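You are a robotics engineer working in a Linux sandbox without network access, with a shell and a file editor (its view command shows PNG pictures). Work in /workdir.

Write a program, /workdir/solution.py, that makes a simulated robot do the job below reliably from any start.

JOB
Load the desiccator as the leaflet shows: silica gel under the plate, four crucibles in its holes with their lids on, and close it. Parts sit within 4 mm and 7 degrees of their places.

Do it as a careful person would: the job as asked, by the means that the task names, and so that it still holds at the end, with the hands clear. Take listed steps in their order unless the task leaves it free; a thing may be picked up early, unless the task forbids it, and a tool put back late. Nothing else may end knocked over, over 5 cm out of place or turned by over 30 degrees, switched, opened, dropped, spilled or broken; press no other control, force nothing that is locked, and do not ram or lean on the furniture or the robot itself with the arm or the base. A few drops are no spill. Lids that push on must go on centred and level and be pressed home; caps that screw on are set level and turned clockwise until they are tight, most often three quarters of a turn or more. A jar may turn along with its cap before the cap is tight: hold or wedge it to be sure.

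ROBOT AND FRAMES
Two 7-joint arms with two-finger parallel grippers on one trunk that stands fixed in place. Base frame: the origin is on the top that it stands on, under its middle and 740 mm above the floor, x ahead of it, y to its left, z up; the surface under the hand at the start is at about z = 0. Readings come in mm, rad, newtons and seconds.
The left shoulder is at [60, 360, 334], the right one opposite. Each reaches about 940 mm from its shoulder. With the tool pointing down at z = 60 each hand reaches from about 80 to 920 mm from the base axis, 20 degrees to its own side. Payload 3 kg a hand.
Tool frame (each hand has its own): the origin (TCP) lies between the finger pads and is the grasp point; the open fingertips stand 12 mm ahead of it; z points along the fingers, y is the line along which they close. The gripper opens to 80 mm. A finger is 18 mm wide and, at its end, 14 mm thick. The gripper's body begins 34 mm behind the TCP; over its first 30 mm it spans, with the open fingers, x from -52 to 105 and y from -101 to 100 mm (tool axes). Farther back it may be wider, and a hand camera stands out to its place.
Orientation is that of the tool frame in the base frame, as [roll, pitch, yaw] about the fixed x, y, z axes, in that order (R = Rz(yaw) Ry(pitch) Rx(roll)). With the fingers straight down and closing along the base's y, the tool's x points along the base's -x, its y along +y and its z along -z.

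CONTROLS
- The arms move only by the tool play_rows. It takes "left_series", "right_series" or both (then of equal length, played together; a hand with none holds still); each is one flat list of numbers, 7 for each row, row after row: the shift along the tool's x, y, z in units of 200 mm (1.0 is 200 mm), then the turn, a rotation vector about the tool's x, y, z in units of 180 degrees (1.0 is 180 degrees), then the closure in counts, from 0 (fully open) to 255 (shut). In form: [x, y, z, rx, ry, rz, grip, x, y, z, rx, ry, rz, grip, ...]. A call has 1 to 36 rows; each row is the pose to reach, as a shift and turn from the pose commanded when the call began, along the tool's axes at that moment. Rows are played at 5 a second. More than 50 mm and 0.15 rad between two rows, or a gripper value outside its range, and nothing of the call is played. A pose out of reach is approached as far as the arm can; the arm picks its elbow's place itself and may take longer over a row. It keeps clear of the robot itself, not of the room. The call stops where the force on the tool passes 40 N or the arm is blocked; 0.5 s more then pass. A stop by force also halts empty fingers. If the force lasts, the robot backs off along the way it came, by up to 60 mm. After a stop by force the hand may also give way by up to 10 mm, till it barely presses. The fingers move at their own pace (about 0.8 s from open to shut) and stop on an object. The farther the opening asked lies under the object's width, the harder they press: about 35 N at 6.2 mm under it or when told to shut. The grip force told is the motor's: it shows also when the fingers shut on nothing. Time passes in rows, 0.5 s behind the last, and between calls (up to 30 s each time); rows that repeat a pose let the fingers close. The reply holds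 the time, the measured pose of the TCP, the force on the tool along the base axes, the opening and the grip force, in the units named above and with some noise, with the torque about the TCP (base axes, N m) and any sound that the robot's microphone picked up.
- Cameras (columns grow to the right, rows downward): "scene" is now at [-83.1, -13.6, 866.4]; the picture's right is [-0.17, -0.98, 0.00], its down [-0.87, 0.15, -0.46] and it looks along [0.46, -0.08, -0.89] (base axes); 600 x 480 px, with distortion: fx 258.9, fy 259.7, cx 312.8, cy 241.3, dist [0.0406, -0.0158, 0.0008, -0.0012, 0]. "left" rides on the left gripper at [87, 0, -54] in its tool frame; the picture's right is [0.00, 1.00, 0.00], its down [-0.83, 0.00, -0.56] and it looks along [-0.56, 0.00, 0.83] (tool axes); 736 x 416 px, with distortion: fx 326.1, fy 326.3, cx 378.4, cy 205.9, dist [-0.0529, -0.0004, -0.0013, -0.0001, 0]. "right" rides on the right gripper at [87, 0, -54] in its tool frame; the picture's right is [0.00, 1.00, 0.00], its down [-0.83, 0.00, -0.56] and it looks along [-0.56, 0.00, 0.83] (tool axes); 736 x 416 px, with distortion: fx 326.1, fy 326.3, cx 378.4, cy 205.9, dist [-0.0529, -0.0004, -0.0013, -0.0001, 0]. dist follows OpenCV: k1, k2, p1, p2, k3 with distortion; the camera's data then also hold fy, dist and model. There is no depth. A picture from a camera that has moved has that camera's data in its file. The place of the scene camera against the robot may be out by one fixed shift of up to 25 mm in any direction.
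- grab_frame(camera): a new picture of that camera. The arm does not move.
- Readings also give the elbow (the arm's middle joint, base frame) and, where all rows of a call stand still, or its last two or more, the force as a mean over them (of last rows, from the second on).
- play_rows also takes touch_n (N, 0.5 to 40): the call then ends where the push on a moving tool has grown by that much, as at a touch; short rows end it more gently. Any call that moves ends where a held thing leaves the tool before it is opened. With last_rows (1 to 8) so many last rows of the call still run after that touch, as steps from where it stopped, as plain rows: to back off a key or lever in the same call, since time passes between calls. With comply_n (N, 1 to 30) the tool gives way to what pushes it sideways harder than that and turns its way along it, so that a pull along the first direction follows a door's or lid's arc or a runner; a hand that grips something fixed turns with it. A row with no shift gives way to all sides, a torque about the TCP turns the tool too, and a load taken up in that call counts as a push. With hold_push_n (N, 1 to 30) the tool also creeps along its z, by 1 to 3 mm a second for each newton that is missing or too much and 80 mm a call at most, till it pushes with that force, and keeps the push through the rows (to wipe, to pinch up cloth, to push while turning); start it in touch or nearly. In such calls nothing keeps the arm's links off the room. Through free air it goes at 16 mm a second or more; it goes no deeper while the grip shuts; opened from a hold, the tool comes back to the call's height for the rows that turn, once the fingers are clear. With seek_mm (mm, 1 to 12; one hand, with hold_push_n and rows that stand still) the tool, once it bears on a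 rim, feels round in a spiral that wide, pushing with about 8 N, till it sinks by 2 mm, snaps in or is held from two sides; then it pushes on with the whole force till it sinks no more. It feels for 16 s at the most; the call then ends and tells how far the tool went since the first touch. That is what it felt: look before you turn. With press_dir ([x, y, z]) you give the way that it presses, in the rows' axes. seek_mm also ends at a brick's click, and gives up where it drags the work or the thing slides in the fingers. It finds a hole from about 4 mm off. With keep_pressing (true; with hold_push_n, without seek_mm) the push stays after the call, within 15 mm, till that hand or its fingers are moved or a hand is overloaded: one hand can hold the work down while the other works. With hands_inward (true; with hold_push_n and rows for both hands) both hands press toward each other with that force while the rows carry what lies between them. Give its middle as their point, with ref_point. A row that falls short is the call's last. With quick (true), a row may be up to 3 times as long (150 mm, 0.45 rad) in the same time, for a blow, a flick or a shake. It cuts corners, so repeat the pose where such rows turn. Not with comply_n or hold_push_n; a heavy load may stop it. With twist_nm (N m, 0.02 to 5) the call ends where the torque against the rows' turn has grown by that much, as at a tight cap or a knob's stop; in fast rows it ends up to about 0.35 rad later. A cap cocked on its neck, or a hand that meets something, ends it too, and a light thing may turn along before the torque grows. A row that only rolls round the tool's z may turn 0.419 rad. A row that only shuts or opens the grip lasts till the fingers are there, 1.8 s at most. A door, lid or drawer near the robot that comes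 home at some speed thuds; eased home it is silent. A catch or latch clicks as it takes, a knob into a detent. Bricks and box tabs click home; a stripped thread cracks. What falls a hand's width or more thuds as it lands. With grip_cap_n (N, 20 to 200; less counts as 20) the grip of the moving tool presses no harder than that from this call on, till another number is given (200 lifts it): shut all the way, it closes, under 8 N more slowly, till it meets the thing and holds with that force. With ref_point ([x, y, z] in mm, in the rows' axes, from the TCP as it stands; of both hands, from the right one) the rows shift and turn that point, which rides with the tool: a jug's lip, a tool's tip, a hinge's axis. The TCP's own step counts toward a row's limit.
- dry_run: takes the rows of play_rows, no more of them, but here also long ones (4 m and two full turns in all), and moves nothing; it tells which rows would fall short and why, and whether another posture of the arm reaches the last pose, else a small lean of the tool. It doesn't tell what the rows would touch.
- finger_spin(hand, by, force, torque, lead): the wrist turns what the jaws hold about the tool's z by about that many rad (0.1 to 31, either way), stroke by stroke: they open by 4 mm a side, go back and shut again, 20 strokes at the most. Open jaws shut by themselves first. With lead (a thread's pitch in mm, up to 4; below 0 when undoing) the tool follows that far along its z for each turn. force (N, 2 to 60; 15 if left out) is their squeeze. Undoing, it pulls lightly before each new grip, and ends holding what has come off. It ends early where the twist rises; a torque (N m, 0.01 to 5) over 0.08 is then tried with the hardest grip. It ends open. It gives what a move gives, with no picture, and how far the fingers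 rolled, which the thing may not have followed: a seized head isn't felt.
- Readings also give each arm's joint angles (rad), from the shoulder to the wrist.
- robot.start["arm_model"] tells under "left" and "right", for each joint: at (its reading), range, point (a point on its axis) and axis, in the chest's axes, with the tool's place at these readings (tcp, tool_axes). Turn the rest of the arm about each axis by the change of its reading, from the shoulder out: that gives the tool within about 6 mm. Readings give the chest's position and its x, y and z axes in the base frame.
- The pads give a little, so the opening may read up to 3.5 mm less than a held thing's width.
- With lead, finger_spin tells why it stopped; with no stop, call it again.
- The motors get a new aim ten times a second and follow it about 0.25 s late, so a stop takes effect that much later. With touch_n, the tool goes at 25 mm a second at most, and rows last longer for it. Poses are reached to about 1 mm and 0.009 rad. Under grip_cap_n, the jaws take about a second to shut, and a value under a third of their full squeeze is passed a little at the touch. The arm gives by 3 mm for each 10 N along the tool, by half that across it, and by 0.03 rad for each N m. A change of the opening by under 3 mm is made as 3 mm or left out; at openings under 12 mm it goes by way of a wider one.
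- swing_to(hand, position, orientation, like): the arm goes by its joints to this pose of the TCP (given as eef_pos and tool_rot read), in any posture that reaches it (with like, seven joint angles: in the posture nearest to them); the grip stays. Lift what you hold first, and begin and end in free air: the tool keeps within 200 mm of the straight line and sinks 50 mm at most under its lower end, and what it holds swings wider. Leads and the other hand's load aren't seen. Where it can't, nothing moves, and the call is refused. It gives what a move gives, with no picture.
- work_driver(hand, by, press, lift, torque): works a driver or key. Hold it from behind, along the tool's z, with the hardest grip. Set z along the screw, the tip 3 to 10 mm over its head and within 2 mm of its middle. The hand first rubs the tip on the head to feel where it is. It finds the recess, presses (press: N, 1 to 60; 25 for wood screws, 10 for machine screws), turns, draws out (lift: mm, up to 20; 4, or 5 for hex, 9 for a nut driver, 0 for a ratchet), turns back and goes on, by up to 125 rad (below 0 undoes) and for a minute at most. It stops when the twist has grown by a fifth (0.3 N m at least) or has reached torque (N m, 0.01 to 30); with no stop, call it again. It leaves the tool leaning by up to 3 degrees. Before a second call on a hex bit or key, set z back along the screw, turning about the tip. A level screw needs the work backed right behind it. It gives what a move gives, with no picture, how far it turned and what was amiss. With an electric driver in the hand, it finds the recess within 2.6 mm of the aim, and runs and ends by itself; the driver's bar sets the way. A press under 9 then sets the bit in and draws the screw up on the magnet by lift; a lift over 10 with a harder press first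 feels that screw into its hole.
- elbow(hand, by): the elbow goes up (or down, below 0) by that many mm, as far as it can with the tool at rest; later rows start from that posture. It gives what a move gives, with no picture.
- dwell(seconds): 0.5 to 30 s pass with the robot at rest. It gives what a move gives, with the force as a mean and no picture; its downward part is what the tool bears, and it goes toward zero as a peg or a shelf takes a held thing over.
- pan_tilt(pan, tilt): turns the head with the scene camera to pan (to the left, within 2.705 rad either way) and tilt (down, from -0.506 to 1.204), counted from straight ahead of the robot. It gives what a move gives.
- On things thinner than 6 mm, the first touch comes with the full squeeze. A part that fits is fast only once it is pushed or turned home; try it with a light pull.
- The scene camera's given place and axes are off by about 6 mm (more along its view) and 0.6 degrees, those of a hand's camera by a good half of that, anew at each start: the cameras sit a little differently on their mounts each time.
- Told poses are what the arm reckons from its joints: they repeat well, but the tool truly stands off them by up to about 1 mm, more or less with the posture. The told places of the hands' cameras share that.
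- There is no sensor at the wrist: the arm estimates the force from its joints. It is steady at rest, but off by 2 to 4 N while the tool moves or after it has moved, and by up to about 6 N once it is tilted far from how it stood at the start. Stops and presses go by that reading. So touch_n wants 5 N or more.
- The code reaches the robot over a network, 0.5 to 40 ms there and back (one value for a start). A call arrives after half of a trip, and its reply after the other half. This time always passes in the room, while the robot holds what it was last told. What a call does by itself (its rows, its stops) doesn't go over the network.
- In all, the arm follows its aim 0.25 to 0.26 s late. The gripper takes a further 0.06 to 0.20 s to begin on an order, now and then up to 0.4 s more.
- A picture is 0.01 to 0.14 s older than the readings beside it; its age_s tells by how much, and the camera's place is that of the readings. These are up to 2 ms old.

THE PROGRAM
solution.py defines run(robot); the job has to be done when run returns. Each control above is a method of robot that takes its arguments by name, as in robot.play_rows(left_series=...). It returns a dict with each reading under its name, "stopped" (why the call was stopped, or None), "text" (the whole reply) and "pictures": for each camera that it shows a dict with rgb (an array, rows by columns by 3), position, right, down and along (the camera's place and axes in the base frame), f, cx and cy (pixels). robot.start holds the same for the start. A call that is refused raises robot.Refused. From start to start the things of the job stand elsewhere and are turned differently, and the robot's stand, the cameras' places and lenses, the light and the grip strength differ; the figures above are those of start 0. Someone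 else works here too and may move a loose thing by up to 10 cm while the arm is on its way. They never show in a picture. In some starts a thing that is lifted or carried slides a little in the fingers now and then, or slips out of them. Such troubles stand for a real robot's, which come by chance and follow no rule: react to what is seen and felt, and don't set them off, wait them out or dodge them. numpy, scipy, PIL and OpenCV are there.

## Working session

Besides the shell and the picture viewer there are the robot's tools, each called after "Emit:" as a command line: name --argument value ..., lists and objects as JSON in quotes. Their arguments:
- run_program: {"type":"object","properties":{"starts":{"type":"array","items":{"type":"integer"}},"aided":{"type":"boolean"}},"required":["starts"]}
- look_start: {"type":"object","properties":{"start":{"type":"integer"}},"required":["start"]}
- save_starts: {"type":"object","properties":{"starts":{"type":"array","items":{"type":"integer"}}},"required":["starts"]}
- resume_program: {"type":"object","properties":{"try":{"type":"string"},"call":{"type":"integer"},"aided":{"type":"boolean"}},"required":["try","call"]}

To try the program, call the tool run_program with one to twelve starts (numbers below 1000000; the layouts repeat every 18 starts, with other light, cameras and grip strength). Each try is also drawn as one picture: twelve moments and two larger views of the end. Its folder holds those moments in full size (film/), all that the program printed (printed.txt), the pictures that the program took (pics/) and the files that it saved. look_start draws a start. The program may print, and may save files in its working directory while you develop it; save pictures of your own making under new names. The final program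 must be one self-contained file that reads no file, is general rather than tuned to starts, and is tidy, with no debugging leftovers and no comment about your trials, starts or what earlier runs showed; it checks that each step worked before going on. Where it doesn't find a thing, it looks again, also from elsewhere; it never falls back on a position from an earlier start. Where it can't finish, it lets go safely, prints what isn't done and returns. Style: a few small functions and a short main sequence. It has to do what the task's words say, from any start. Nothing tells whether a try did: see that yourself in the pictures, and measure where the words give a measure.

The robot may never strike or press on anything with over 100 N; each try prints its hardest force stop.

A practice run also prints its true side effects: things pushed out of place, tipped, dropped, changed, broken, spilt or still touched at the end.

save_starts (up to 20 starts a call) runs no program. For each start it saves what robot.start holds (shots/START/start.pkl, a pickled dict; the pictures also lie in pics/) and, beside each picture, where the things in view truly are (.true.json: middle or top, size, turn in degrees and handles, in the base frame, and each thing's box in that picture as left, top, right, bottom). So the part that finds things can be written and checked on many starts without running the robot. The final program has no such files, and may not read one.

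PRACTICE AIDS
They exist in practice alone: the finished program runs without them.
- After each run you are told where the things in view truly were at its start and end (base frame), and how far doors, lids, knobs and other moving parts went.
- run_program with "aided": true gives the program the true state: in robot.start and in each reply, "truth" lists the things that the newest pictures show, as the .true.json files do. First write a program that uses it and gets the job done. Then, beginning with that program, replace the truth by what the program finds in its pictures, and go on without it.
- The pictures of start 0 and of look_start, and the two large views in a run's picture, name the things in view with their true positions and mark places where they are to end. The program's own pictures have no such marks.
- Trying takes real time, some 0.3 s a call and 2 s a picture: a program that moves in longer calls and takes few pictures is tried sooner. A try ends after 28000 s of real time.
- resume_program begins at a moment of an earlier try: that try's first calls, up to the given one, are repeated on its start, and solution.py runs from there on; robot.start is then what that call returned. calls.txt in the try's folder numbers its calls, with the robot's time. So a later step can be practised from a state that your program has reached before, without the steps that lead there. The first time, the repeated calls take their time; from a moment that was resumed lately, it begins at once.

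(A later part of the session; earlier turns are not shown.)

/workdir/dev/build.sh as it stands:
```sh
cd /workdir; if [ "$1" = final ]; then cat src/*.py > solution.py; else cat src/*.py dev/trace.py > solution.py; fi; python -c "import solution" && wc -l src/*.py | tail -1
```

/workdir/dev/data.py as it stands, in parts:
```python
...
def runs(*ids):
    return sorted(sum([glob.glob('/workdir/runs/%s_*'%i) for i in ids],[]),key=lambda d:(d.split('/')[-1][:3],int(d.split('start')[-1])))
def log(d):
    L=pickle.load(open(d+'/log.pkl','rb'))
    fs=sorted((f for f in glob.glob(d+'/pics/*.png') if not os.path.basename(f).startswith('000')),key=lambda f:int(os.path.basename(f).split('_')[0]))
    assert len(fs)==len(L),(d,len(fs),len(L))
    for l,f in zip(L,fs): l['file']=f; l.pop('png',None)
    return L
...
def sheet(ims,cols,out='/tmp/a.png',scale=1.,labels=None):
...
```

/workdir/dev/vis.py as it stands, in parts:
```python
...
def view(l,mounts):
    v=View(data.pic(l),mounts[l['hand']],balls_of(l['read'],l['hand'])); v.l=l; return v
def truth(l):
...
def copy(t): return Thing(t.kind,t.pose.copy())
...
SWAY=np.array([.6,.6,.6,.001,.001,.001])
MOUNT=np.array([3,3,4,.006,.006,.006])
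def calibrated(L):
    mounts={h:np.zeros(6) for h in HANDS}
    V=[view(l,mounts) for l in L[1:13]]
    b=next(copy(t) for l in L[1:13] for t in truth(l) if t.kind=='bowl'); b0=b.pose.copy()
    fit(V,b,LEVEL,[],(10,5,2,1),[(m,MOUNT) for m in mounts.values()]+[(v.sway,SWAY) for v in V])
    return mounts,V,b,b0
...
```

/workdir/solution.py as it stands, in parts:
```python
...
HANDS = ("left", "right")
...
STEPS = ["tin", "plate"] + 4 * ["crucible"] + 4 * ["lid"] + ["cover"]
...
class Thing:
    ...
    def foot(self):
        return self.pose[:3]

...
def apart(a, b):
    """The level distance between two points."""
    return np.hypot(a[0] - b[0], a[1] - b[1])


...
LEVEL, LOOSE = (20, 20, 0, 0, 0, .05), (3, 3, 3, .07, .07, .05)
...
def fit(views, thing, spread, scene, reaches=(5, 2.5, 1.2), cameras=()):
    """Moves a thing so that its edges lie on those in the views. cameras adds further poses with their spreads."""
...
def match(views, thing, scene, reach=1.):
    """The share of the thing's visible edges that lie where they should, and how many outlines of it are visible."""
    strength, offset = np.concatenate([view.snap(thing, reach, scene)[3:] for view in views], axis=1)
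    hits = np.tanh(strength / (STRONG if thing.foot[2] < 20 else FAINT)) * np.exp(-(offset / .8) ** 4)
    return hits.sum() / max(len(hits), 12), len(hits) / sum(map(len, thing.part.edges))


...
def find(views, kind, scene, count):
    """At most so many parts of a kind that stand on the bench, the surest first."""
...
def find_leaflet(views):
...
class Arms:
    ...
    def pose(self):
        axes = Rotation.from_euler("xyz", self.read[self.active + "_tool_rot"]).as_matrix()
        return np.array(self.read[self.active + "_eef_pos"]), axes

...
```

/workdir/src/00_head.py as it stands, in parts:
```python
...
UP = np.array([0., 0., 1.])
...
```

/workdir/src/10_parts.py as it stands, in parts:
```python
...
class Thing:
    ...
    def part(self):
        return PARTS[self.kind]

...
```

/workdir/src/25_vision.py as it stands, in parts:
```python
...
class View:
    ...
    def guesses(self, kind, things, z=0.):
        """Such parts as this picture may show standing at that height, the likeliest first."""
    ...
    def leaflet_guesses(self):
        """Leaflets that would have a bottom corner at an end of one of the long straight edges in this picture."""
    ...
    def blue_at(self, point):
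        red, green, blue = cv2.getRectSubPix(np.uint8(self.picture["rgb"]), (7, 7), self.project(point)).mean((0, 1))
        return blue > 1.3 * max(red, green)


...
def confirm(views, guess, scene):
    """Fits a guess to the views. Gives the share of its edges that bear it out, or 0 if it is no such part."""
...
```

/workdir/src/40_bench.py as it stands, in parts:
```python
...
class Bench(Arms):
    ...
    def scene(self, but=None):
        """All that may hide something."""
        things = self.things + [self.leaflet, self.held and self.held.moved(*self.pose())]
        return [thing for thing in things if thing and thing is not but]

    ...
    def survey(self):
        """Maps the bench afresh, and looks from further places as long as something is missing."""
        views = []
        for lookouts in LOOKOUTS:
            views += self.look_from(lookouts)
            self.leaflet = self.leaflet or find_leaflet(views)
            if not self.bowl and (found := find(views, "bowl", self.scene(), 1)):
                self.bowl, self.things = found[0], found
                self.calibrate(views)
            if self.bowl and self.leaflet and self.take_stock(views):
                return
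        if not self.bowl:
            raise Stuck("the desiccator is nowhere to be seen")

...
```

```bash
cd /workdir; cat src/50_job.py dev/trace.py dev/data.py dev/vis.py
```

```text
# ---------------------------------------------------------------- handling

GRIP_N, TOUCH_N = 30, 6
LEANS = {0: 0, 15: 6, -15: 6, -30: 6, -45: 7, 27: 8, -56: 9}  # degrees, and what each costs: it means a second grasp
LOWEST = 61.  # of the TCP in the desiccator; below that the hand would sit on the flange
BOTH = dict.fromkeys(HANDS, 0)


def grasp_point(thing, axes):
    """Where the TCP goes so that the pads lie on the thing's axis."""
    reach_down = 9 * (abs(axes[2, 0]) + abs(axes[2, 2]))
    return thing.foot + max(thing.part.hold_z, thing.part.floor_z + reach_down) * thing.axes[:, 2] - 3 * axes[:, 2]


def grasp_ways(thing, yaws=YAWS, leans=LEANS):
    """Ways along the tool's axis to a grasp, from well above or, at a cost, from close by."""
    return [Way(axes, grasp_point(thing, axes) - np.outer([back, back / 2, 0], axes[:, 2]), leans[lean] + cost)
            for lean in leans for axes in (pointing(yaw, np.radians(lean)) for yaw in yaws)
            for back, cost in ((CRUISE, 0), (60, 2))]


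class Loader(Bench):
    """Takes the parts up, puts them in their seats and checks them there."""

    def seat(self, step):
        """Where the foot of a step's part belongs, and the thing that it sits on."""
        kind = STEPS[step]
        host = self.placed[1] if kind == "crucible" else self.placed[step - 4] if kind == "lid" else self.bowl
        foot = host.foot + (host.axes @ HOLES[step - 2] if kind == "crucible" else 0)
        return np.r_[foot[:2], PARTS[kind].seat_z], host

    def seat_yaws(self, step):
        """Near the wall, the fingers only have room when they close along it."""
        x, y, _ = self.seat(step)[0] - self.bowl.foot
        return np.arctan2(y, x) + np.array([0, np.pi]) if np.hypot(x, y) > 20 else YAWS

    def seat_ways(self, step, hang):
        """Ways from above the desiccator down to a seat, for a part whose foot lies at hang in the tool's frame."""
        ways = []
        for axes in map(pointing, self.seat_yaws(step)):
            end = self.seat(step)[0] - axes @ hang
            heights = [ABOVE - 40, 140, max(end[2], LOWEST)]
            ways.append(Way(axes, np.array([self.bowl.foot + ABOVE * UP] + [[*end[:2], z] for z in heights])))
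        return ways

    def close_in(self, thing, way):
        """Goes down a way to a grasp, looking again from afar and from close by. False if the thing has moved."""
        planned = thing.foot.copy()
        if not self.locate(self.view(), thing, LOOSE if self.within(thing) else LEVEL):
            raise Lost(f"the {thing.kind} is gone")
        if apart(thing.foot, planned) > 8:
            return False
        self.move(grasp_point(thing, way.axes) - (thing.part.height - thing.part.hold_z + 26) * way.axes[:, 2], way.axes)
        if not self.within(thing) and not (self.locate(self.view(), thing) and apart(thing.foot, planned) < 8):
            return False
        return self.move(grasp_point(thing, way.axes), way.axes, step=5, touch_n=8)

    def pick(self, thing, hands, **choices):
        inside = self.within(thing)
        opening = thing.part.width + (thing.part.play if inside else 22)
        for _ in range(5):
            way = self.reach(hands, grasp_ways(thing, **choices), opening, self.desiccator() if inside else [thing])
            self.set_grip(opening)
            if self.close_in(thing, way):
                self.set_grip(0, grip_cap_n=GRIP_N)
                if abs(self.opening - thing.part.width) < 4:
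                    position, axes = self.pose()
                    self.things.remove(thing)
                    self.held = thing.moved(-position @ axes, axes.T)
                    self.move([position + 15 * UP, way.points[0]], way.axes)
                    return
                self.set_grip(opening)
            self.move([self.pose()[0] - 20 * way.axes[:, 2], way.points[0]], way.axes)
        raise Lost(f"the {thing.kind} could not be grasped")

    def lower(self, foot, axes, lowest=0.):
        """Takes the held thing straight down till its foot is there. False if it met something on the way."""
        thing = self.held.moved(0, axes)
        if thing.tilt * thing.part.radius > 1.8:
            axes = cv2.Rodrigues(thing.pose[3:] * [-1, -1, 0] * min(1, .09 / thing.tilt))[0] @ axes
        end = foot - axes @ self.held.foot
        end[2] = max(end[2], lowest)
        self.move([[*end[:2], self.pose()[0][2] - 10], end + [0, 0, 110 * bool(lowest) - foot[2] + 25 * (not lowest)]], axes)
        if self.move([end + 20 * UP, end + 4 * UP], axes, step=4, touch_n=TOUCH_N):
            self.move(end, axes, step=1, touch_n=TOUCH_N)
        return self.pose()[0][2] - end[2] < 2.3

    def release(self):
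        position, axes = self.pose()
        thing, self.held = self.held.moved(position, axes), None
        self.set_grip(thing.part.width + thing.part.play)
        self.things.append(thing)
        return thing

    def withdraw(self):
        """Backs the hand up and out of the things."""
        position, axes = self.pose()
        if position[2] < 170:
            self.move([position - 25 * axes[:, 2], position - 25 * axes[:, 2] + (170 - position[2]) * UP], axes)

    def set_aside(self):
        """Stands the held thing on a free patch of the bench that both hands reach."""
        spots = np.array([(x, y, 0.) for x in range(200, 640, 40) for y in range(-400, 401, 40)])
        room = np.minimum(self.room_gaps(spots + 20 * UP), post_gaps(spots, KEEP_OUT) - 40) - self.held.part.radius
        costs = np.maximum(110 - room, 0) / 10 + np.linalg.norm(spots - [400, 50, 0], axis=1) / 100
        lean = np.arcsin(self.held.axes[0, 2])
        ways = [Way(axes, spots[i] - axes @ self.held.foot + np.outer([100, 50, 0], UP), costs[i], spots[i])
                for i in np.argsort(costs)[:6] for axes in (pointing(yaw, lean) for yaw in YAWS[::2])]
        way = self.reach({self.active: 0}, ways, self.held.part.width + self.held.part.play)
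        self.feel_held(self.view())
        self.lower(way.note, way.axes)
        self.release().pose[2:5] = 0
        self.withdraw()

    def fetch(self, kind, step):
        """Takes up a part of that kind with the fingers straight down, in a hand that can take it to the step's seat."""
        part = PARTS[kind]
        ways = self.seat_ways(step, (part.hold_z + 3) * UP)
        costs = {hand: self.cost({hand: 0}, ways, part.width + part.play, self.desiccator()) for hand in HANDS}
        hands = {hand: min(cost - min(costs.values()), 8) for hand, cost in costs.items()}
        for _ in range(3):
            costs = {thing: self.cost(hands, grasp_ways(thing), part.width + 22, [thing]) for thing in self.loose(kind)}
            if not costs:
                raise Lost(f"no {kind} is to be seen")
            self.pick(min(costs, key=costs.get), hands)
            if hands[self.active] < 8 and self.held.axes[2, 2] < -.99:
                return
            self.set_aside()
        raise Stuck(f"no hand can take a {kind} to its place")

    def look_in(self, step):
        """A picture from above the desiccator, with the desiccator and the host of a step's part measured in it."""
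        view = self.view()
        if not self.locate(view, self.bowl):
            raise Lost("the desiccator is gone")
        host = self.seat(step)[1]
        if host is not self.bowl:
            self.locate(view, host, (1, 1, 0, 0, 0, .05))
        return view

    def put_in(self, step):
        """Seats the held part and lets go of it. If it does not go in, it is set aside for a fresh grasp."""
        opening = self.held.part.width + self.held.part.play
        for _ in range(3):
            way = self.reach({self.active: 0}, self.seat_ways(step, self.held.foot), opening, self.desiccator())
            self.feel_held(self.look_in(step))
            if apart(self.bowl.foot, way.points[0]) > 8:
                continue
            seated = self.lower(self.seat(step)[0], way.axes, LOWEST)
            if seated:
                self.release().pose[2:5] = self.seat(step)[0][2], 0, 0
            self.withdraw()
            self.move(way.points[0], way.axes)
            if seated:
                return
        self.set_aside()

    def sits(self, thing, step):
        """Whether a part in the desiccator is well within 4 mm and 7 degrees of its seat."""
        if not self.active or np.linalg.norm(self.pose()[0] - self.bowl.foot - ABOVE * UP) > 20:
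            self.hover(BOTH)
        for _ in range(2):
            view = self.look_in(step)
            seat = self.seat(step)[0]
            thing.pose[2:5] = seat[2], 0, 0
            seen = self.locate(view, thing, LOOSE)
            if seen and thing.tilt < np.radians(5) and abs(thing.foot[2] - seat[2]) < 3:
                thing.pose[2:5] = seat[2], 0, 0
                fit([view], thing, LEVEL, self.scene(), (2, 1))
                if apart(thing.foot, seat) < 3:
                    return True
            posture = self.joints(self.active)
            self.swing(np.r_[posture[:6], posture[6] + (2 if posture[6] < -.8 else -2)])
        if not seen:
            self.things.remove(thing)
            raise Lost(f"the {thing.kind} does not show in the desiccator")
        return False

    def centre(self, tin):
        """The fingers cannot reach the tin on the desiccator's floor, so it is drawn along with a crucible's foot."""
        self.fetch("crucible", 0)
        for _ in range(4):
            way = self.reach({self.active: 0}, self.seat_ways(0, self.held.foot), 45, self.desiccator())
            view = self.look_in(0)
            self.feel_held(view)
            miss = (self.bowl.foot - tin.foot) * [1, 1, 0] if self.locate(view, tin) else 0 * UP
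            if np.linalg.norm(miss) < 2:
                break
            self.lower(tin.foot + (tin.part.height - 1.5) * UP, way.axes, LOWEST)
            position, axes = self.pose()
            self.move(position + miss * (1 + 3 / np.linalg.norm(miss)) - .7 * UP, axes, step=2)
            self.move([self.pose()[0] + 30 * UP, way.points[0]], axes)
        self.set_aside()

    def load(self, step):
        """Sees to it that a step's part sits in its seat."""
        kind = STEPS[step]
        self.placed.pop(step, None)
        for _ in range(8):
            try:
                thing = next(filter(self.within, self.loose(kind)), None)
                if thing and self.sits(thing, step):
                    self.placed[step] = thing
                    return
                if thing and kind == "tin":
                    self.centre(thing)
                    continue
                if thing:
                    self.pick(thing, BOTH, yaws=self.seat_yaws(step), leans={0: 0})
                else:
                    self.fetch(kind, step)
                self.put_in(step)
            except Lost:
                self.withdraw()
                self.set_grip(30)
                self.survey()
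                if len(self.things) <= len(STEPS) and not any(map(self.within, self.loose(kind))):
                    self.things.append(upright(kind, self.seat(step)[0]))
        raise Stuck(f"the {kind} would not go into its place")

    def get_ready(self):
        for self.active in HANDS:
            position, axes = self.pose()
            self.grip[self.active] = 160
            self.move([*position[:2], 450], axes, step=40)
        for self.active in HANDS:
            self.park()

    def stand_down(self):
        """Sets down whatever is still held and takes the hands away."""
        with suppress(Stuck, Lost):
            if self.held:
                self.withdraw()
                self.set_aside()
        with suppress(Stuck, Lost):
            if self.active:
                self.withdraw()
                self.park()


# Each crucible is looked at again before the lids go on, and each lid before the cover.
ORDER = [0, 1, 2, 3, 4, 5, 2, 3, 4, 6, 7, 8, 9, 6, 7, 8, 10]


def run(robot):
    loader = Loader(robot)
    try:
        loader.get_ready()
        loader.survey()
        for step in ORDER:
            loader.load(step)
        print("The desiccator is loaded and closed.")
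    except (Stuck, robot.Refused) as why:
        print(f"Stopped: {why}. Not in place:", ", ".join(k for i, k in enumerate(STEPS) if i not in loader.placed))
    loader.stand_down()


# ======== development tracing
import time as _time, pickle as _pickle, traceback as _tb
_KIND={'glass desiccator':'bowl','silica gel tin':'tin','porcelain plate':'plate','crucible':'crucible','crucible lid':'lid','desiccator lid':'cover'}
_run = run
def run(robot):
    np.set_printoptions(precision=1, suppress=True, linewidth=200)
    out = open('out.txt', 'w'); LOG = []; stack = []; state = {}; t0 = _time.time()
    def P(*a): print(*a, file=out, flush=True)
    grab = robot.grab_frame
    class Robot:
        def __getattr__(self, k): return getattr(robot, k)
        def grab_frame(self, camera):
            r = grab(camera=camera); A = state['A']
            state['truth'] = r.get('truth', [])
            LOG.append(dict(tag='/'.join(stack), hand=camera, pic={k: v for k, v in r['pictures'][camera].items() if k != 'rgb'}, truth=state['truth'],
                read={k: v for k, v in A.read.items() if k not in ('pictures', 'truth', 'arm_model')}, mounts={h: m.copy() for h, m in A.mounts.items()},
                things=[(t.kind, t.pose.copy()) for t in A.things], leaflet=A.leaflet and A.leaflet.pose.copy(), held=A.held and (A.held.kind, A.held.pose.copy())))
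            return r
    def true(thing):
        c = [t for t in state.get('truth', []) if _KIND.get(t['name']) == thing.kind]
        mid = thing.foot + thing.axes[:, 2] * thing.part.height / 2
        return min(c, key=lambda t: np.linalg.norm(t['centre'] - mid)) if c else None
    def err(thing):
        t = true(thing); return t and (thing.foot + thing.axes[:, 2] * thing.part.height / 2 - t['centre'], t['tilt'])
    def wrap(name, after=None):
        f = getattr(Loader, name)
        def g(A, *a, **k):
            state['A'] = A; stack.append(name + ''.join(':' + x.kind for x in a if isinstance(x, Thing)))
            try: r = f(A, *a, **k)
            except (Lost, Stuck, robot.Refused) as e:
                if not getattr(e, 'told', 0): e.told = 1; P('!!', type(e).__name__, str(e)[:150], '/'.join(stack), A.active and A.pose()[0], 't%.0f' % A.read['clock'], 'pic', len(LOG) - 1, 'call', state.get('n'))
                raise
            finally: stack.pop()
            if after: after(A, r, *a, **k)
            return r
        setattr(Loader, name, g)
    def called(A, r, control, **k):
        if r['stopped'] and 'as was asked' not in r['stopped']: P('!! STOP', control, r['stopped'][:90], '/'.join(stack), A.pose()[0], 't%.0f' % r['clock'])
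    def surveyed(A, r, *a):
        P('survey t%.0f' % A.read['clock'], len(A.things), A.leaflet and A.leaflet.pose[[0, 1, 5]], ' '.join('%s(%d,%d)%s' % (t.kind[:2], *t.foot[:2], ' TILT%d' % np.degrees(t.tilt) if t.tilt else '') for t in A.things if not A.within(t)))
    def sat(A, r, thing, step):
        t, h = true(thing), true(A.seat(step)[1]); seat = A.seat(step)[0]
        tr = t and h and (np.array(t['centre']) - h['centre'] - (seat - A.seat(step)[1].foot))[:2]
        bad = t and h and (np.linalg.norm(tr) > 3.6 or t['tilt'] > 6)
        if state.get('sat') != id(thing) and id(thing) in state.setdefault('seen', set()) and r and not bad: return
        state.setdefault('seen', set()).add(id(thing)); state['sat'] = id(thing); state.setdefault('keep', []).append(thing)
        P('!! BAD' if bad and r else '  ' if r else '!! no', 'sits', step, thing.kind, thing.foot - seat, 'tilt %.0f' % np.degrees(thing.tilt), 'true', tr, t and t['tilt'], 'pic', len(LOG) - 1)
    def lowered(A, r, foot, axes, *a):
        P('  ' if r else '!! miss', 'lower', A.held.kind, 'dz %.1f' % (A.held.moved(*A.pose()).foot[2] - foot[2]), 'touch' if A.read['stopped'] else '', 'held', A.held.foot, np.degrees(A.held.axes[:2, 2]), state.get('helderr'))
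    def felt(A, r, view):
        e = err(A.held.moved(*A.pose())); b = err(A.bowl)
        state['helderr'] = e and b and ((e[0] - b[0]) @ A.pose()[1], e[1])
    def closed(A, r, thing, way):
        if not r: P('!! close_in', thing.kind, thing.foot, A.read['stopped'] and 'touch', 'pic', len(LOG) - 1)
    def picked(A, r, thing, *a, **k):
        P('pick', thing.kind, thing.foot, A.active[0], 'lean %.0f' % np.degrees(np.arcsin(A.held.axes[0, 2])), 'w%.1f' % A.opening, 't%.0f' % A.read['clock'])
    hooks = dict(call=called, survey=surveyed, sits=sat, lower=lowered, feel_held=felt, close_in=closed, pick=picked,
                 calibrate=lambda A, r, v: P('mounts', *[np.r_[m[:3], np.degrees(m[3:])] for m in A.mounts.values()]),
                 centre=lambda A, r, t: P('!! centred', t.foot - A.bowl.foot))
    for name in ('call survey sits lower feel_held close_in pick calibrate centre put_in set_aside fetch reach load get_ready look_in right_up make_room').split():
        if hasattr(Loader, name): wrap(name, hooks.get(name))
    try: _run(Robot())
    except Exception: P('CRASH', _tb.format_exc()); raise
    finally:
        _pickle.dump(LOG, open('log.pkl', 'wb')); A = state['A']
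        P('END placed', len(A.placed), 't%.0f' % A.read['clock'], 'real %.0f' % (_time.time() - t0))
import pickle,glob,os,numpy as np,cv2
KIND={'glass desiccator':'bowl','silica gel tin':'tin','porcelain plate':'plate','crucible':'crucible','crucible lid':'lid','desiccator lid':'cover','leaflet':'leaflet'}
def runs(*ids):
    return sorted(sum([glob.glob('/workdir/runs/%s_*'%i) for i in ids],[]),key=lambda d:(d.split('/')[-1][:3],int(d.split('start')[-1])))
def log(d):
    L=pickle.load(open(d+'/log.pkl','rb'))
    fs=sorted((f for f in glob.glob(d+'/pics/*.png') if not os.path.basename(f).startswith('000')),key=lambda f:int(os.path.basename(f).split('_')[0]))
    assert len(fs)==len(L),(d,len(fs),len(L))
    for l,f in zip(L,fs): l['file']=f; l.pop('png',None)
    return L
def pic(l):
    return dict(l['pic'],rgb=cv2.imread(l['file'])[...,::-1].copy())
def sheet(ims,cols,out='/tmp/a.png',scale=1.,labels=None):
    ims=[cv2.resize(i,None,fx=scale,fy=scale,interpolation=cv2.INTER_AREA if scale<1 else cv2.INTER_CUBIC) if scale!=1 else i.copy() for i in ims]
    h=max(i.shape[0] for i in ims); w=max(i.shape[1] for i in ims)
    M=np.zeros((h*((len(ims)+cols-1)//cols),w*cols,3),np.uint8)
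    for k,i in enumerate(ims):
        if i.ndim==2: i=np.dstack([i]*3)
        i=np.ascontiguousarray(i)
        if labels: cv2.putText(i,str(labels[k]),(2,11),0,.38,(255,255,0),1)
        M[k//cols*h:k//cols*h+i.shape[0],k%cols*w:k%cols*w+i.shape[1]]=i
    cv2.imwrite(out,M[...,::-1])
import sys,glob; sys.path.insert(0,'/workdir/dev')
import data
from data import runs,log,sheet,KIND
exec(''.join(open(f).read() for f in sorted(glob.glob('/workdir/src/[012]*.py'))))
np.set_printoptions(precision=2,suppress=True,linewidth=170)
def balls_of(read,hand):
    out=[MAST,[(x,y,z,r) for x,y,r,top in FEET for z in np.arange(top-r*.5,0,-50)]]
    for h in HANDS:
        c,r=arm_balls(h,np.array(read[h+'_joint angles']),[finger_balls(read[h+'_grip_width'])])
        b=np.c_[c,r]
        if h==hand:
            p=np.array(read[h+'_eef_pos']); ax=Rotation.from_euler('xyz',read[h+'_tool_rot']).as_matrix()
            f=finger_balls(read[h+'_grip_width']); b=np.vstack([b[:MIDDLE],np.c_[p+f[:,:3]@ax.T,f[:,3]+2]])
        out.append(b)
    return np.vstack(out)
def view(l,mounts):
    v=View(data.pic(l),mounts[l['hand']],balls_of(l['read'],l['hand'])); v.l=l; return v
def truth(l):
    out=[]
    for t in l['truth']:
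        k=KIND.get(t['name'])
        if k=='leaflet':
            a=np.radians(t['yaw']+90); th=upright(k,np.r_[np.array(t['centre'][:2])-96.5*np.array([np.cos(a),np.sin(a)]),0],a)
        elif k:
            f=np.array(t['centre'],float)-PARTS[k].height/2*UP
            if f[2]<2: f[2]=0
            th=upright(k,f,np.radians(t['yaw']+45))
        else: continue
        th.t=t; out.append(th)
    return out
def copy(t): return Thing(t.kind,t.pose.copy())
def draw(v,things,scene,scale=2,crop=None,reach=1):
    im=cv2.resize(np.ascontiguousarray(v.picture['rgb']),None,fx=scale,fy=scale,interpolation=cv2.INTER_CUBIC)
    for t in things:
        loc,found,_,s,o=v.snap(t,reach,scene)
        for u,si,oi in zip(v.project(t.foot+loc@t.axes.T),s,o):
            cv2.circle(im,tuple(int(x) for x in np.round((u+.5)*scale-.5)),1,(0,255,0) if si>FAINT and abs(oi)<1.2 else (255,0,0),-1)
    if crop: im=im[max(0,crop[1]*scale):crop[3]*scale,max(0,crop[0]*scale):crop[2]*scale]
    return im
SWAY=np.array([.6,.6,.6,.001,.001,.001])
MOUNT=np.array([3,3,4,.006,.006,.006])
def calibrated(L):
    mounts={h:np.zeros(6) for h in HANDS}
    V=[view(l,mounts) for l in L[1:13]]
    b=next(copy(t) for l in L[1:13] for t in truth(l) if t.kind=='bowl'); b0=b.pose.copy()
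    fit(V,b,LEVEL,[],(10,5,2,1),[(m,MOUNT) for m in mounts.values()]+[(v.sway,SWAY) for v in V])
    return mounts,V,b,b0
YAWS = np.radians(np.arange(-180, 180, 15))
```

```bash
cd /workdir; sed -i 's/lean = np.arcsin(self.held.axes\[0, 2\])/lean = -np.arcsin(self.held.axes[0, 2])/' src/50_job.py; sed -i 's/np.degrees(np.arcsin(A.held.axes\[0, 2\]))/np.degrees(-np.arcsin(A.held.axes[0, 2]))/' dev/trace.py; bash dev/build.sh; ls runs; ls runs/016_start33
```

```text
  999 total
002_start2
003_start0
004_start0
005_start1
006_start0
007_start0
008_start0
009_start0
010_start8
011_start1
011_start3
012_start0
012_start2
012_start4
012_start5
012_start6
012_start7
013_start2
014_start1
014_start10
014_start11
014_start12
014_start13
014_start14
014_start15
014_start16
014_start2
014_start3
014_start7
014_start9
015_start1
015_start10
015_start11
015_start13
015_start14
015_start17
015_start2
015_start5
016_start19
016_start20
016_start29
016_start30
016_start33
016_start35
calls.txt
film
film.png
log.pkl
out.txt
pics
printed.txt
solution.py
```

View /workdir/start0/pics/000_scene.png

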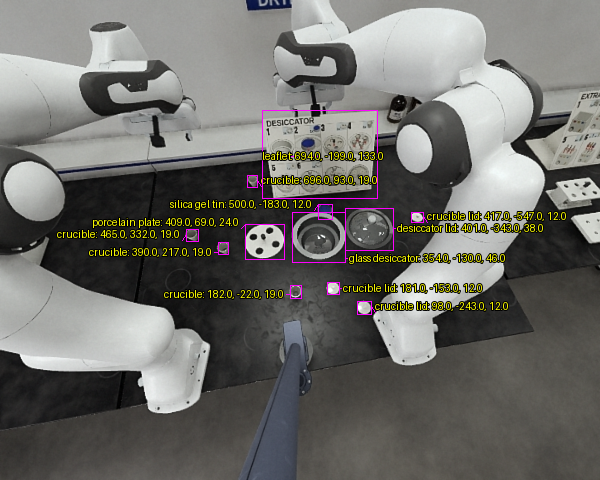

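```bash
cd /workdir; cat > dev/test_survey.py <<'EOF'
import sys,time; sys.path.insert(0,'/workdir/dev')
from vis import *
for d in runs(*sys.argv[1:]):
    L=log(d)
    print(d.split('/')[-1], [l['tag'] for l in L[:14]])
    break
EOF
python dev/test_survey.py 016; python dev/test_survey.py 014;  cat runs/016_start33/out.txt | head -30
```

```text
016_start19 ['scene', 'survey', 'survey', 'survey', 'survey', 'survey', 'survey', 'calib', 'calib', 'calib', 'calib', 'calib', 'calib', 'high tin']
014_start1 ['scene', 'survey', 'survey', 'survey', 'survey', 'survey', 'survey', 'calib', 'calib', 'calib', 'calib', 'calib', 'calib', 'high tin']
survey bo(285,-141) ti(101,-50) pl(379,54) cr(251,135) li(125,-148) cr(600,167) li(303,-547) cr(338,281) li(216,-335) cr(132,120) li(167,-427) co(391,-375)
 tin [101. -50.] l l15 w57.2>57.2  t82
     -> dz -0.2 [0.0, 0.0, 0.5] 0
 tin [520. 320.] l l0 w56.7>56.7  t102
   off 0 [0. 0. 0.]
     -> dz 0.8 [-1.0, -2.0, 0.5] 0
 plate [379.  54.] l l0 w17.7>17.7  t128
   off 2 [ 1.6  1.3 -0. ]
   SLID plate near [ 1.1  0.  -0.4] tilt 5 w 17.7
   BOWL SHIFTED [ 285. -141.    0.] [ 287. -142.    0.]
     -> dz -0.1 [-0.0, -2.0, 0.5] 0
 crucible [600. 167.] l l0 w38.5>38.5  t155
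   off 3 [ 2.4  1.8 -0. ]
     touch
   BOWL SHIFTED [ 287. -142.    0.] [ 285. -141.    0.]
     -> dz 3.7 [-1.0, 3.2, 0.5] 3
 crucible [251. 135.] l l0 w38.2>38.2  t182
   off 4 [ 3.3 -2.3 -0. ]
     touch
     -> dz 16.5 [-5.2, 4.0, 8.5] 33
 crucible [338. 281.] r l0 w38.0>38.0  t220
   off 1 [ 0.8  0.6 -0. ]
   SLID crucible inspect [2.  0.  0.5] tilt 0 w 38.0
     -> dz 0.7 [0.0, 0.8, 0.5] 1
 crucible [132. 120.] r l0 w38.5>38.5  t247
   off 2 [-1.9 -0.7  0. ]
   BOWL SHIFTED [ 285. -141.    0.] [ 286. -141.    0.]
     -> dz 0.1 [1.2, 2.0, 0.5] 0
 lid [ 125. -148.] l l0 w10.9>10.9  t278
   off 3.5 [ 1.2 -3.3 -0. ]
```

```bash
cd /workdir; cat > dev/test_survey.py <<'EOF'
import sys,time; sys.path.insert(0,'/workdir/dev')
from vis import *
import solution
for d in runs(*sys.argv[1:]):
    L=[l for l in log(d) if l['tag']!='scene']; t0=time.time()
    mounts={h:np.zeros(6) for h in HANDS}
    V=[view(l,mounts) for l in L[:12]]
    T={}
    for l in L[:12]:
        for t in truth(l): T[t.kind,tuple(np.round(t.foot[:2],-1))]=t
    T=list(T.values())
    lf=find_leaflet(V[:6]); tl=next(t for t in T if t.kind=='leaflet')
    ev=lf and match(V[:6],lf,[],25)
    bowl=find(V[:6],'bowl',[lf] if lf else [],1)[0]
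    fit(V, bowl, LEVEL, [lf], (12,5,2,1), [(m,MOUNT) for m in mounts.values()]+[(v.sway,SWAY) for v in V])
    fit(V[:6], lf, LEVEL, [], (12, 5, 2))
    things=[bowl]
    for kind in ("cover", "plate", "tin", "crucible", "lid"):
        things+=find(V[:6],kind,things+[lf],STEPS.count(kind))
    errs=[min(apart(t.foot,u.foot) for u in T if u.kind==t.kind) for t in things]
    print(d.split('/')[-1],len(things),'maxerr %.1f'%max(errs),'leaflet',lf.foot-tl.foot,np.degrees(lf.pose[5]-tl.pose[5]).round(1),'ev %.2f'%((ev[0]-.6)*ev[1]),'t %.0f'%(time.time()-t0),flush=True)
EOF
(python dev/test_survey.py 016 > /tmp/s1.txt 2>&1 &) ; python dev/test_survey.py 014 2>&1 | tail -20; cat /tmp/s1.txt
```

```text
Traceback (most recent call last):
  File "/workdir/dev/test_survey.py", line 14, in <module>
    bowl=find(V[:6],'bowl',[lf] if lf else [],1)[0]
         ~~~~~~~~~~~~~~~~~~~~~~~~~~~~~~~~~~~~~~~^^^
IndexError: list index out of range
Traceback (most recent call last):
  File "/workdir/dev/test_survey.py", line 14, in <module>
    bowl=find(V[:6],'bowl',[lf] if lf else [],1)[0]
         ~~~~~~~~~~~~~~~~~~~~~~~~~~~~~~~~~~~~~~~^^^
IndexError: list index out of range
```

```bash
cd /workdir; cat > /tmp/t.py <<'EOF'
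import sys,time; sys.path.insert(0,'/workdir/dev')
from vis import *
d=runs('016')[0]
L=[l for l in log(d) if l['tag']!='scene']
mounts={h:np.zeros(6) for h in HANDS}
V=[view(l,mounts) for l in L[:6]]
b=next(t for l in L for t in truth(l) if t.kind=='bowl'); print(b.foot)
for v in V:
    G=v.guesses('bowl',[])
    print([g.foot[:2] for g in G[:5]], match([v],b,[],6), match([v],b,[],20))
    for g in G[:2]:
        print('   ',match(V,g,[],6), confirm(V,g,[]), match(V,g,[],3))
EOF
python /tmp/t.py; grep -n "def find" -A28 old/src_ctx2/25_vision.py | head -80
```

```text
[367. -39.   0.]
[array([365.46, -36.67]), array([867.46, 319.1 ]), array([621.74,  47.75]), array([ 639.83, -173.85]), array([345.87,  26.64])] (np.float64(0.7410290976746704), 0.5763888888888888) (np.float64(0.989046721086109), 0.5763888888888888)
    (np.float64(0.43353773931201295), 4.555555555555555) 0 (np.float64(0.2693524218795655), 4.555555555555555)
    (np.float64(0.10340934676810094), 1.5902777777777777) 0 (np.float64(0.07680646002839853), 1.5902777777777777)
[array([371.77, -31.49])] (np.float64(0.20402561145022768), 0.6041666666666666) (np.float64(0.8850766738661592), 0.6041666666666666)
    (np.float64(0.4213671741028471), 4.701388888888889) 0 (np.float64(0.29458417122032127), 4.701388888888889)
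[array([375.14, -38.88]), array([ 132.44, -249.93]), array([141.48, 363.62]), array([420.37,  22.93])] (np.float64(0.3708011041505286), 1.0) (np.float64(0.9384749039773838), 1.0)
    (np.float64(0.3712710222717727), 4.701388888888889) 0 (np.float64(0.2894810630957878), 4.701388888888889)
    (np.float64(0.0946917868430625), 2.451388888888889) 0 (np.float64(0.07766848620567074), 2.451388888888889)
[array([369.15, -33.52]), array([ 818.14, -279.11]), array([864.85,  -3.39]), array([ 875.39, -277.6 ]), array([ 649.39, -268.56])] (np.float64(0.3050965053358588), 0.7013888888888888) (np.float64(0.9288058891802309), 0.7013888888888888)
    (np.float64(0.4776233960162264), 4.625) 0.0 (np.float64(0.345878568212659), 4.666666666666667)
    (np.float64(0.08435717300951572), 2.375) 0 (np.float64(0.06892541556704188), 2.375)
[array([363.55, -26.95]), array([389.21,  57.58]), array([ 594.51, -253.39]), array([ 659.42, -268.49]), array([ 647.35, -105.45])] (np.float64(0.19287243394858988), 0.7083333333333334) (np.float64(0.815035791497426), 0.7083333333333334)
    (np.float64(0.35647052021313036), 4.576388888888889) 0 (np.float64(0.26136293460917714), 4.576388888888889)
    (np.float64(0.06305264995103324), 4.868055555555555) 0 (np.float64(0.041732124911814515), 4.868055555555555)
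[array([359.08, -36.01]), array([124.1 , 260.73])] (np.float64(0.32156328943529644), 1.0) (np.float64(0.9654953506926627), 1.0)
    (np.float64(0.40692904928267143), 4.506944444444445) 0 (np.float64(0.23123165535385398), 4.506944444444445)
    (np.float64(0.0942036879593971), 2.1944444444444446) 0 (np.float64(0.08179116019070594), 2.1944444444444446)
160:def find_leaflet(views):
161-    def evidence(views, leaflet):
162-        share, outlines = match(views, leaflet, [], STRONG, 12)
163-        return (share - .6) * outlines
164-
165-    best = []
166-    for view in views:
167-        for leaflet in sorted(view.leaflet_guesses(), key=lambda guess: -evidence([view], guess))[:8]:
168-            fit([view], [leaflet], [(leaflet.pose, [20, 20, 0, 0, 0, .05])], [], (12, 5, 2))
169-            best.append((evidence(views, leaflet), leaflet))
170-    return sorted(best, key=lambda entry: -entry[0])
171-
172-
173-def candidates(views, kind, scene):
174-    tried, out = [], []
175-    for view in views:
176-        for thing in view.guesses(kind, scene):
177-            if all(np.linalg.norm(thing.foot - foot) > 8 for foot in tried):
178-                tried.append(thing.foot.copy())
179-                if kind == "plate":
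180-                    thing.pose[5] = max(YAWS[:12] / 2, key=lambda yaw: match([view], upright(kind, thing.foot, yaw), scene, STRONG, 3))
181-                fit([view], [thing], [(thing.pose, [50, 50, 0, 0, 0, kind == "plate"])], scene, (4, 2))
182-                one = match([view], thing, scene, STRONG, 1)
183-                if one[0] > .4:
184-                    fit(views, [thing], [(thing.pose, [50, 50, 0, 0, 0, kind == "plate"])], scene, (4, 2))
185-                    out.append((match(views, thing, scene, STRONG, 3), one, thing))
186-    return out, len(tried)
187-
```

```bash
cd /workdir; python - <<'EOF'
import re
p='src/25_vision.py'; s=open(p).read()
i=s.index('def find_leaflet')
s=s[:i]+'''def find_large(views, kind, scene):
    """The leaflet or the desiccator, or None. These are large enough to be found before the cameras are calibrated."""
    def evidence(views, thing):
        share, outlines = match(views, thing, scene, 12 if len(views) == 1 else 25)
        return (share - .6) * outlines

    fitted = []
    for view in views:
        guesses = view.leaflet_guesses() if kind == "leaflet" else view.guesses(kind, scene)
        for guess in sorted(guesses, key=lambda guess: -evidence([view], guess))[:8]:
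            fit([view], guess, LEVEL, scene, (12, 5, 2))
            fitted.append(guess)
    best = max(fitted, key=lambda guess: evidence(views, guess), default=None)
    return best if best and evidence(views, best) > .17 else None
'''
open(p,'w').write(s)
p='src/40_bench.py'; s=open(p).read()
s=s.replace('''self.leaflet or find_leaflet(views)
            if not self.bowl and (found := find(views, "bowl", self.scene(), 1)):
                self.bowl, self.things = found[0], found
''','''self.leaflet or find_large(views, "leaflet", [])
            if not self.bowl and (bowl := find_large(views, "bowl", self.scene())):
                self.bowl, self.things = bowl, [bowl]
''')
open(p,'w').write(s)
p='dev/test_survey.py'; s=open(p).read()
s=s.replace("find_leaflet(V[:6])","find_large(V[:6],'leaflet',[])").replace("find(V[:6],'bowl',[lf] if lf else [],1)[0]","find_large(V[:6],'bowl',[lf]); eb=match(V[:6],bowl,[lf],25)").replace("'t %.0f'","'evb %.2f'%((eb[0]-.6)*eb[1]),'t %.0f'")
open(p,'w').write(s)
EOF
(python dev/test_survey.py 016 > /tmp/s1.txt 2>&1 &) ; python dev/test_survey.py 014 2>&1 | tail -20; cat /tmp/s1.txt
```

```text
014_start1 12 maxerr 4.0 leaflet [1.09 2.39 0.  ] -0.0 ev 1.06 evb 1.48 t 37
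014_start2 12 maxerr 1.3 leaflet [ 0.41 -1.27  0.  ] -0.5 ev 1.09 evb 1.55 t 32
014_start3 11 maxerr 1.0 leaflet [1.16 0.04 0.  ] 360.2 ev 1.38 evb 1.12 t 34
014_start7 12 maxerr 2.6 leaflet [3.18 1.87 0.  ] 359.6 ev 1.09 evb 1.62 t 42
014_start9 12 maxerr 3.2 leaflet [3.05 0.96 0.  ] -0.1 ev 1.12 evb 1.37 t 35
014_start10 10 maxerr 2.2 leaflet [-0.82 -0.89  0.  ] 0.5 ev 1.19 evb 1.24 t 42
014_start11 11 maxerr 1.3 leaflet [ 2.62 -0.03  0.  ] 360.4 ev 1.07 evb 1.35 t 40
014_start12 9 maxerr 1.9 leaflet [3.88 1.06 0.  ] 359.9 ev 1.00 evb 1.07 t 36
014_start13 12 maxerr 2.6 leaflet [1.04 0.04 0.  ] 359.9 ev 1.09 evb 1.56 t 35
014_start14 11 maxerr 0.7 leaflet [2.61 0.79 0.  ] 359.7 ev 1.06 evb 1.41 t 31
014_start15 11 maxerr 2.3 leaflet [ 2.34 -2.41  0.  ] 0.4 ev 1.01 evb 1.08 t 28
014_start16 12 maxerr 2.2 leaflet [2.23 1.21 0.  ] 0.6 ev 0.98 evb 1.10 t 34
016_start19 8 maxerr 1.8 leaflet [2.05 0.14 0.  ] -0.3 ev 1.18 evb 1.53 t 32
016_start20 12 maxerr 1.9 leaflet [ 0.05 -0.33  0.  ] -0.7 ev 0.86 evb 1.71 t 44
016_start29 11 maxerr 1.7 leaflet [ 1.68 -0.5   0.  ] 360.4 ev 1.08 evb 1.18 t 41
016_start30 12 maxerr 3.0 leaflet [2.43 1.14 0.  ] 359.8 ev 0.92 evb 1.51 t 41
016_start33 11 maxerr 1.5 leaflet [ 2.77 -1.95  0.  ] 0.5 ev 1.56 evb 1.27 t 27
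016_start35 12 maxerr 1.5 leaflet [ 2.63 -1.51  0.  ] 359.8 ev 1.18 evb 1.76 t 45
```

```bash
cd /workdir; cat >> dev/test_survey.py <<'EOF'
    sc=things+[lf]
    for u in T:
        if u.kind!='leaflet' and not any(t.kind==u.kind and apart(t.foot,u.foot)<10 for t in things):
            g=copy(u); m6=match(V[:6],g,sc,6); fit(V[:6],g,LEVEL,sc,(5,2))
            print('   missing',u.kind,u.foot,'m6',np.round(m6,2),'m3',np.round(match(V[:6],g,sc,3),2),'guessed',[int(any(apart(x.foot,u.foot)<8 for x in v.guesses(u.kind,sc))) for v in V[:6]],'vis',[round(match([v],g,sc,3)[1],1) for v in V[:6]],'sh',[round(match([v],g,sc,3)[0],1) for v in V[:6]],'blue',[int(v.blue_at(u.foot+u.part.height*UP)) for v in V[:6]])
EOF
(python dev/test_survey.py 016 > /tmp/s1.txt 2>&1 &) ; sed 's/for d in runs(\*sys.argv\[1:\]):/for d in [r for r in runs("014") if int(r.split("start")[-1]) in (3,10,11,12,14,15)]:/' dev/test_survey.py > /tmp/t.py; python /tmp/t.py 2>&1 | tail -30; sleep 20; cat /tmp/s1.txt
```

```text
014_start3 11 maxerr 1.0 leaflet [1.16 0.04 0.  ] 360.2 ev 1.38 evb 1.12 t 48
   missing lid [ 340. -557.    0.] m6 [1. 1.] m3 [1. 1.] guessed [0, 0, 0, 0, 0, 1] vis [0.0, 0.0, 0.0, 0.0, 0.0, 1.0] sh [np.float64(0.0), np.float64(0.0), np.float64(0.0), np.float64(0.0), np.float64(0.0), np.float64(1.0)] blue [0, 0, 0, 0, 0, 0]
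014_start10 10 maxerr 2.2 leaflet [-0.82 -0.89  0.  ] 0.5 ev 1.19 evb 1.24 t 52
   missing lid [ 324. -561.    0.] m6 [0.87 1.  ] m3 [1. 1.] guessed [0, 0, 0, 0, 0, 1] vis [0.0, 0.0, 0.0, 0.0, 0.0, 1.0] sh [np.float64(0.0), np.float64(0.0), np.float64(0.0), np.float64(0.0), np.float64(0.0), np.float64(1.0)] blue [0, 0, 0, 0, 0, 0]
   missing lid [ 219. -507.    0.] m6 [0.94 1.  ] m3 [1. 1.] guessed [0, 0, 0, 0, 0, 1] vis [0.0, 0.0, 0.0, 0.0, 0.0, 1.0] sh [np.float64(0.0), np.float64(0.0), np.float64(0.0), np.float64(0.0), np.float64(0.0), np.float64(1.0)] blue [0, 0, 0, 0, 0, 0]
014_start11 11 maxerr 1.3 leaflet [ 2.62 -0.03  0.  ] 360.4 ev 1.07 evb 1.35 t 48
   missing lid [ 237. -509.    0.] m6 [1. 1.] m3 [1. 1.] guessed [0, 0, 0, 0, 0, 1] vis [0.0, 0.0, 0.0, 0.0, 0.0, 1.0] sh [np.float64(0.0), np.float64(0.0), np.float64(0.0), np.float64(0.0), np.float64(0.0), np.float64(1.0)] blue [0, 0, 0, 0, 0, 0]
014_start12 9 maxerr 1.9 leaflet [3.88 1.06 0.  ] 359.9 ev 1.00 evb 1.07 t 37
   missing lid [ 471. -592.    0.] m6 [0.94 2.  ] m3 [1. 2.] guessed [0, 0, 0, 1, 0, 1] vis [0.0, 0.0, 0.0, 1.0, 0.0, 1.0] sh [np.float64(0.0), np.float64(0.0), np.float64(0.0), np.float64(1.0), np.float64(0.0), np.float64(1.0)] blue [0, 0, 0, 0, 0, 0]
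   missing lid [ 315. -482.    0.] m6 [0.99 1.81] m3 [1.   1.79] guessed [0, 0, 0, 0, 0, 0] vis [0.0, 0.8, 0.0, 0.0, 0.0, 1.0] sh [np.float64(0.0), np.float64(1.0), np.float64(0.0), np.float64(0.0), np.float64(0.0), np.float64(1.0)] blue [0, 0, 0, 0, 0, 0]
   missing lid [  87. -475.    0.] m6 [0.94 1.4 ] m3 [1.   1.29] guessed [0, 0, 0, 0, 0, 0] vis [0.0, 0.0, 0.0, 0.0, 0.4, 0.9] sh [np.float64(0.0), np.float64(0.0), np.float64(0.0), np.float64(0.0), np.float64(1.0), np.float64(1.0)] blue [0, 0, 0, 0, 0, 0]
014_start14 11 maxerr 0.7 leaflet [2.61 0.79 0.  ] 359.7 ev 1.06 evb 1.41 t 32
   missing lid [ 257. -511.    0.] m6 [1. 1.] m3 [1. 1.] guessed [0, 0, 0, 0, 0, 1] vis [0.0, 0.0, 0.0, 0.0, 0.0, 1.0] sh [np.float64(0.0), np.float64(0.0), np.float64(0.0), np.float64(0.0), np.float64(0.0), np.float64(1.0)] blue [0, 0, 0, 0, 0, 0]
014_start15 11 maxerr 2.3 leaflet [ 2.34 -2.41  0.  ] 0.4 ev 1.01 evb 1.08 t 28
   missing lid [ 303. -547.    0.] m6 [0.99 1.  ] m3 [1. 1.] guessed [0, 0, 0, 0, 0, 1] vis [0.0, 0.0, 0.0, 0.0, 0.0, 1.0] sh [np.float64(0.0), np.float64(0.0), np.float64(0.0), np.float64(0.0), np.float64(0.0), np.float64(1.0)] blue [0, 0, 0, 0, 0, 0]
016_start19 8 maxerr 1.8 leaflet [2.05 0.14 0.  ] -0.3 ev 1.18 evb 1.53 t 47
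   missing lid [177. -99.   0.] m6 [0.99 3.21] m3 [0.99 3.23] guessed [0, 1, 1, 0, 0, 0] vis [0.0, 0.6, 0.8, 0.0, 0.9, 0.9] sh [np.float64(0.0), np.float64(1.0), np.float64(1.0), np.float64(0.0), np.float64(1.0), np.float64(1.0)] blue [0, 0, 0, 0, 0, 0]
   missing lid [ 304. -482.    0.] m6 [0.95 2.38] m3 [1.   2.33] guessed [0, 0, 0, 0, 1, 0] vis [0.0, 0.4, 0.0, 0.1, 0.8, 1.0] sh [np.float64(0.0), np.float64(1.0), np.float64(0.0), np.float64(0.5), np.float64(1.0), np.float64(1.0)] blue [0, 0, 0, 0, 0, 0]
   missing lid [ 198. -270.    0.] m6 [0.98 2.94] m3 [0.98 2.92] guessed [0, 0, 1, 0, 1, 0] vis [0.0, 0.0, 1.0, 0.0, 1.0, 1.0] sh [np.float64(0.0), np.float64(0.0), np.float64(0.9), np.float64(0.0), np.float64(1.0), np.float64(1.0)] blue [0, 0, 0, 0, 0, 0]
   missing lid [ 322. -263.    0.] m6 [0.99 3.4 ] m3 [1.   3.38] guessed [0, 0, 1, 1, 1, 0] vis [0.0, 0.0, 0.9, 0.5, 1.0, 1.0] sh [np.float64(0.0), np.float64(0.0), np.float64(1.0), np.float64(1.0), np.float64(1.0), np.float64(1.0)] blue [0, 0, 0, 0, 0, 0]
016_start20 12 maxerr 1.9 leaflet [ 0.05 -0.33  0.  ] -0.7 ev 0.86 evb 1.71 t 54
016_start29 11 maxerr 1.7 leaflet [ 1.68 -0.5   0.  ] 360.4 ev 1.08 evb 1.18 t 48
   missing lid [ 237. -509.    0.] m6 [0.99 1.17] m3 [1.   1.19] guessed [0, 0, 0, 0, 0, 1] vis [0.0, 0.0, 0.0, 0.0, 0.2, 0.9] sh [np.float64(0.0), np.float64(0.0), np.float64(0.0), np.float64(0.0), np.float64(1.0), np.float64(1.0)] blue [0, 0, 0, 0, 0, 0]
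016_start30 12 maxerr 3.0 leaflet [2.43 1.14 0.  ] 359.8 ev 0.92 evb 1.51 t 40
016_start33 11 maxerr 1.5 leaflet [ 2.77 -1.95  0.  ] 0.5 ev 1.56 evb 1.27 t 26
   missing lid [ 303. -547.    0.] m6 [1. 1.] m3 [1. 1.] guessed [0, 0, 0, 0, 0, 1] vis [0.0, 0.0, 0.0, 0.0, 0.0, 1.0] sh [np.float64(0.0), np.float64(0.0), np.float64(0.0), np.float64(0.0), np.float64(0.0), np.float64(1.0)] blue [0, 0, 0, 0, 0, 0]
016_start35 12 maxerr 1.5 leaflet [ 2.63 -1.51  0.  ] 359.8 ev 1.18 evb 1.76 t 42
```

```bash
cd /workdir; cat > /tmp/t.py <<'EOF'
import sys,time; sys.path.insert(0,'/workdir/dev')
from vis import *
d=runs('016')[0]
L=[l for l in log(d) if l['tag']!='scene']
mounts,V,b,b0=calibrated([None]+L)
V=V[:6]
T={}
for l in L[:12]:
    for t in truth(l): T[t.kind,tuple(np.round(t.foot[:2],-1))]=t
T=list(T.values())
sc=[t for t in T if t.kind!='lid']
for v in V:
    G=v.guesses('lid',sc)
    print(len(G),[(np.round(g.foot[:2]-u.foot[:2],1).tolist(), round(match(V,g,sc,6)[0],2)) for g in G for u in T if u.kind=='lid' and apart(g.foot,u.foot)<25])
sheet([np.uint8(np.clip(v.top*60,0,255)) for v in V],3,scale=.6)
EOF
python /tmp/t.py
```

```text
68 []
80 [([-0.3, -3.7], np.float64(0.81)), ([-22.6, 7.4], np.float64(0.07))]
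116 [([-2.4, -2.0], np.float64(0.98)), ([-2.1, -0.9], np.float64(0.97)), ([-2.7, -2.4], np.float64(0.92)), ([-16.9, 17.7], np.float64(0.07))]
98 []
117 [([-2.0, 0.8], np.float64(0.98)), ([-2.2, -0.6], np.float64(1.0)), ([-1.3, 1.6], np.float64(0.98)), ([-2.7, 2.2], np.float64(0.98))]
134 [([-1.5, 0.7], np.float64(1.0)), ([-1.9, 0.2], np.float64(1.0)), ([-2.9, 0.3], np.float64(0.97)), ([-0.3, 0.8], np.float64(0.99))]
```

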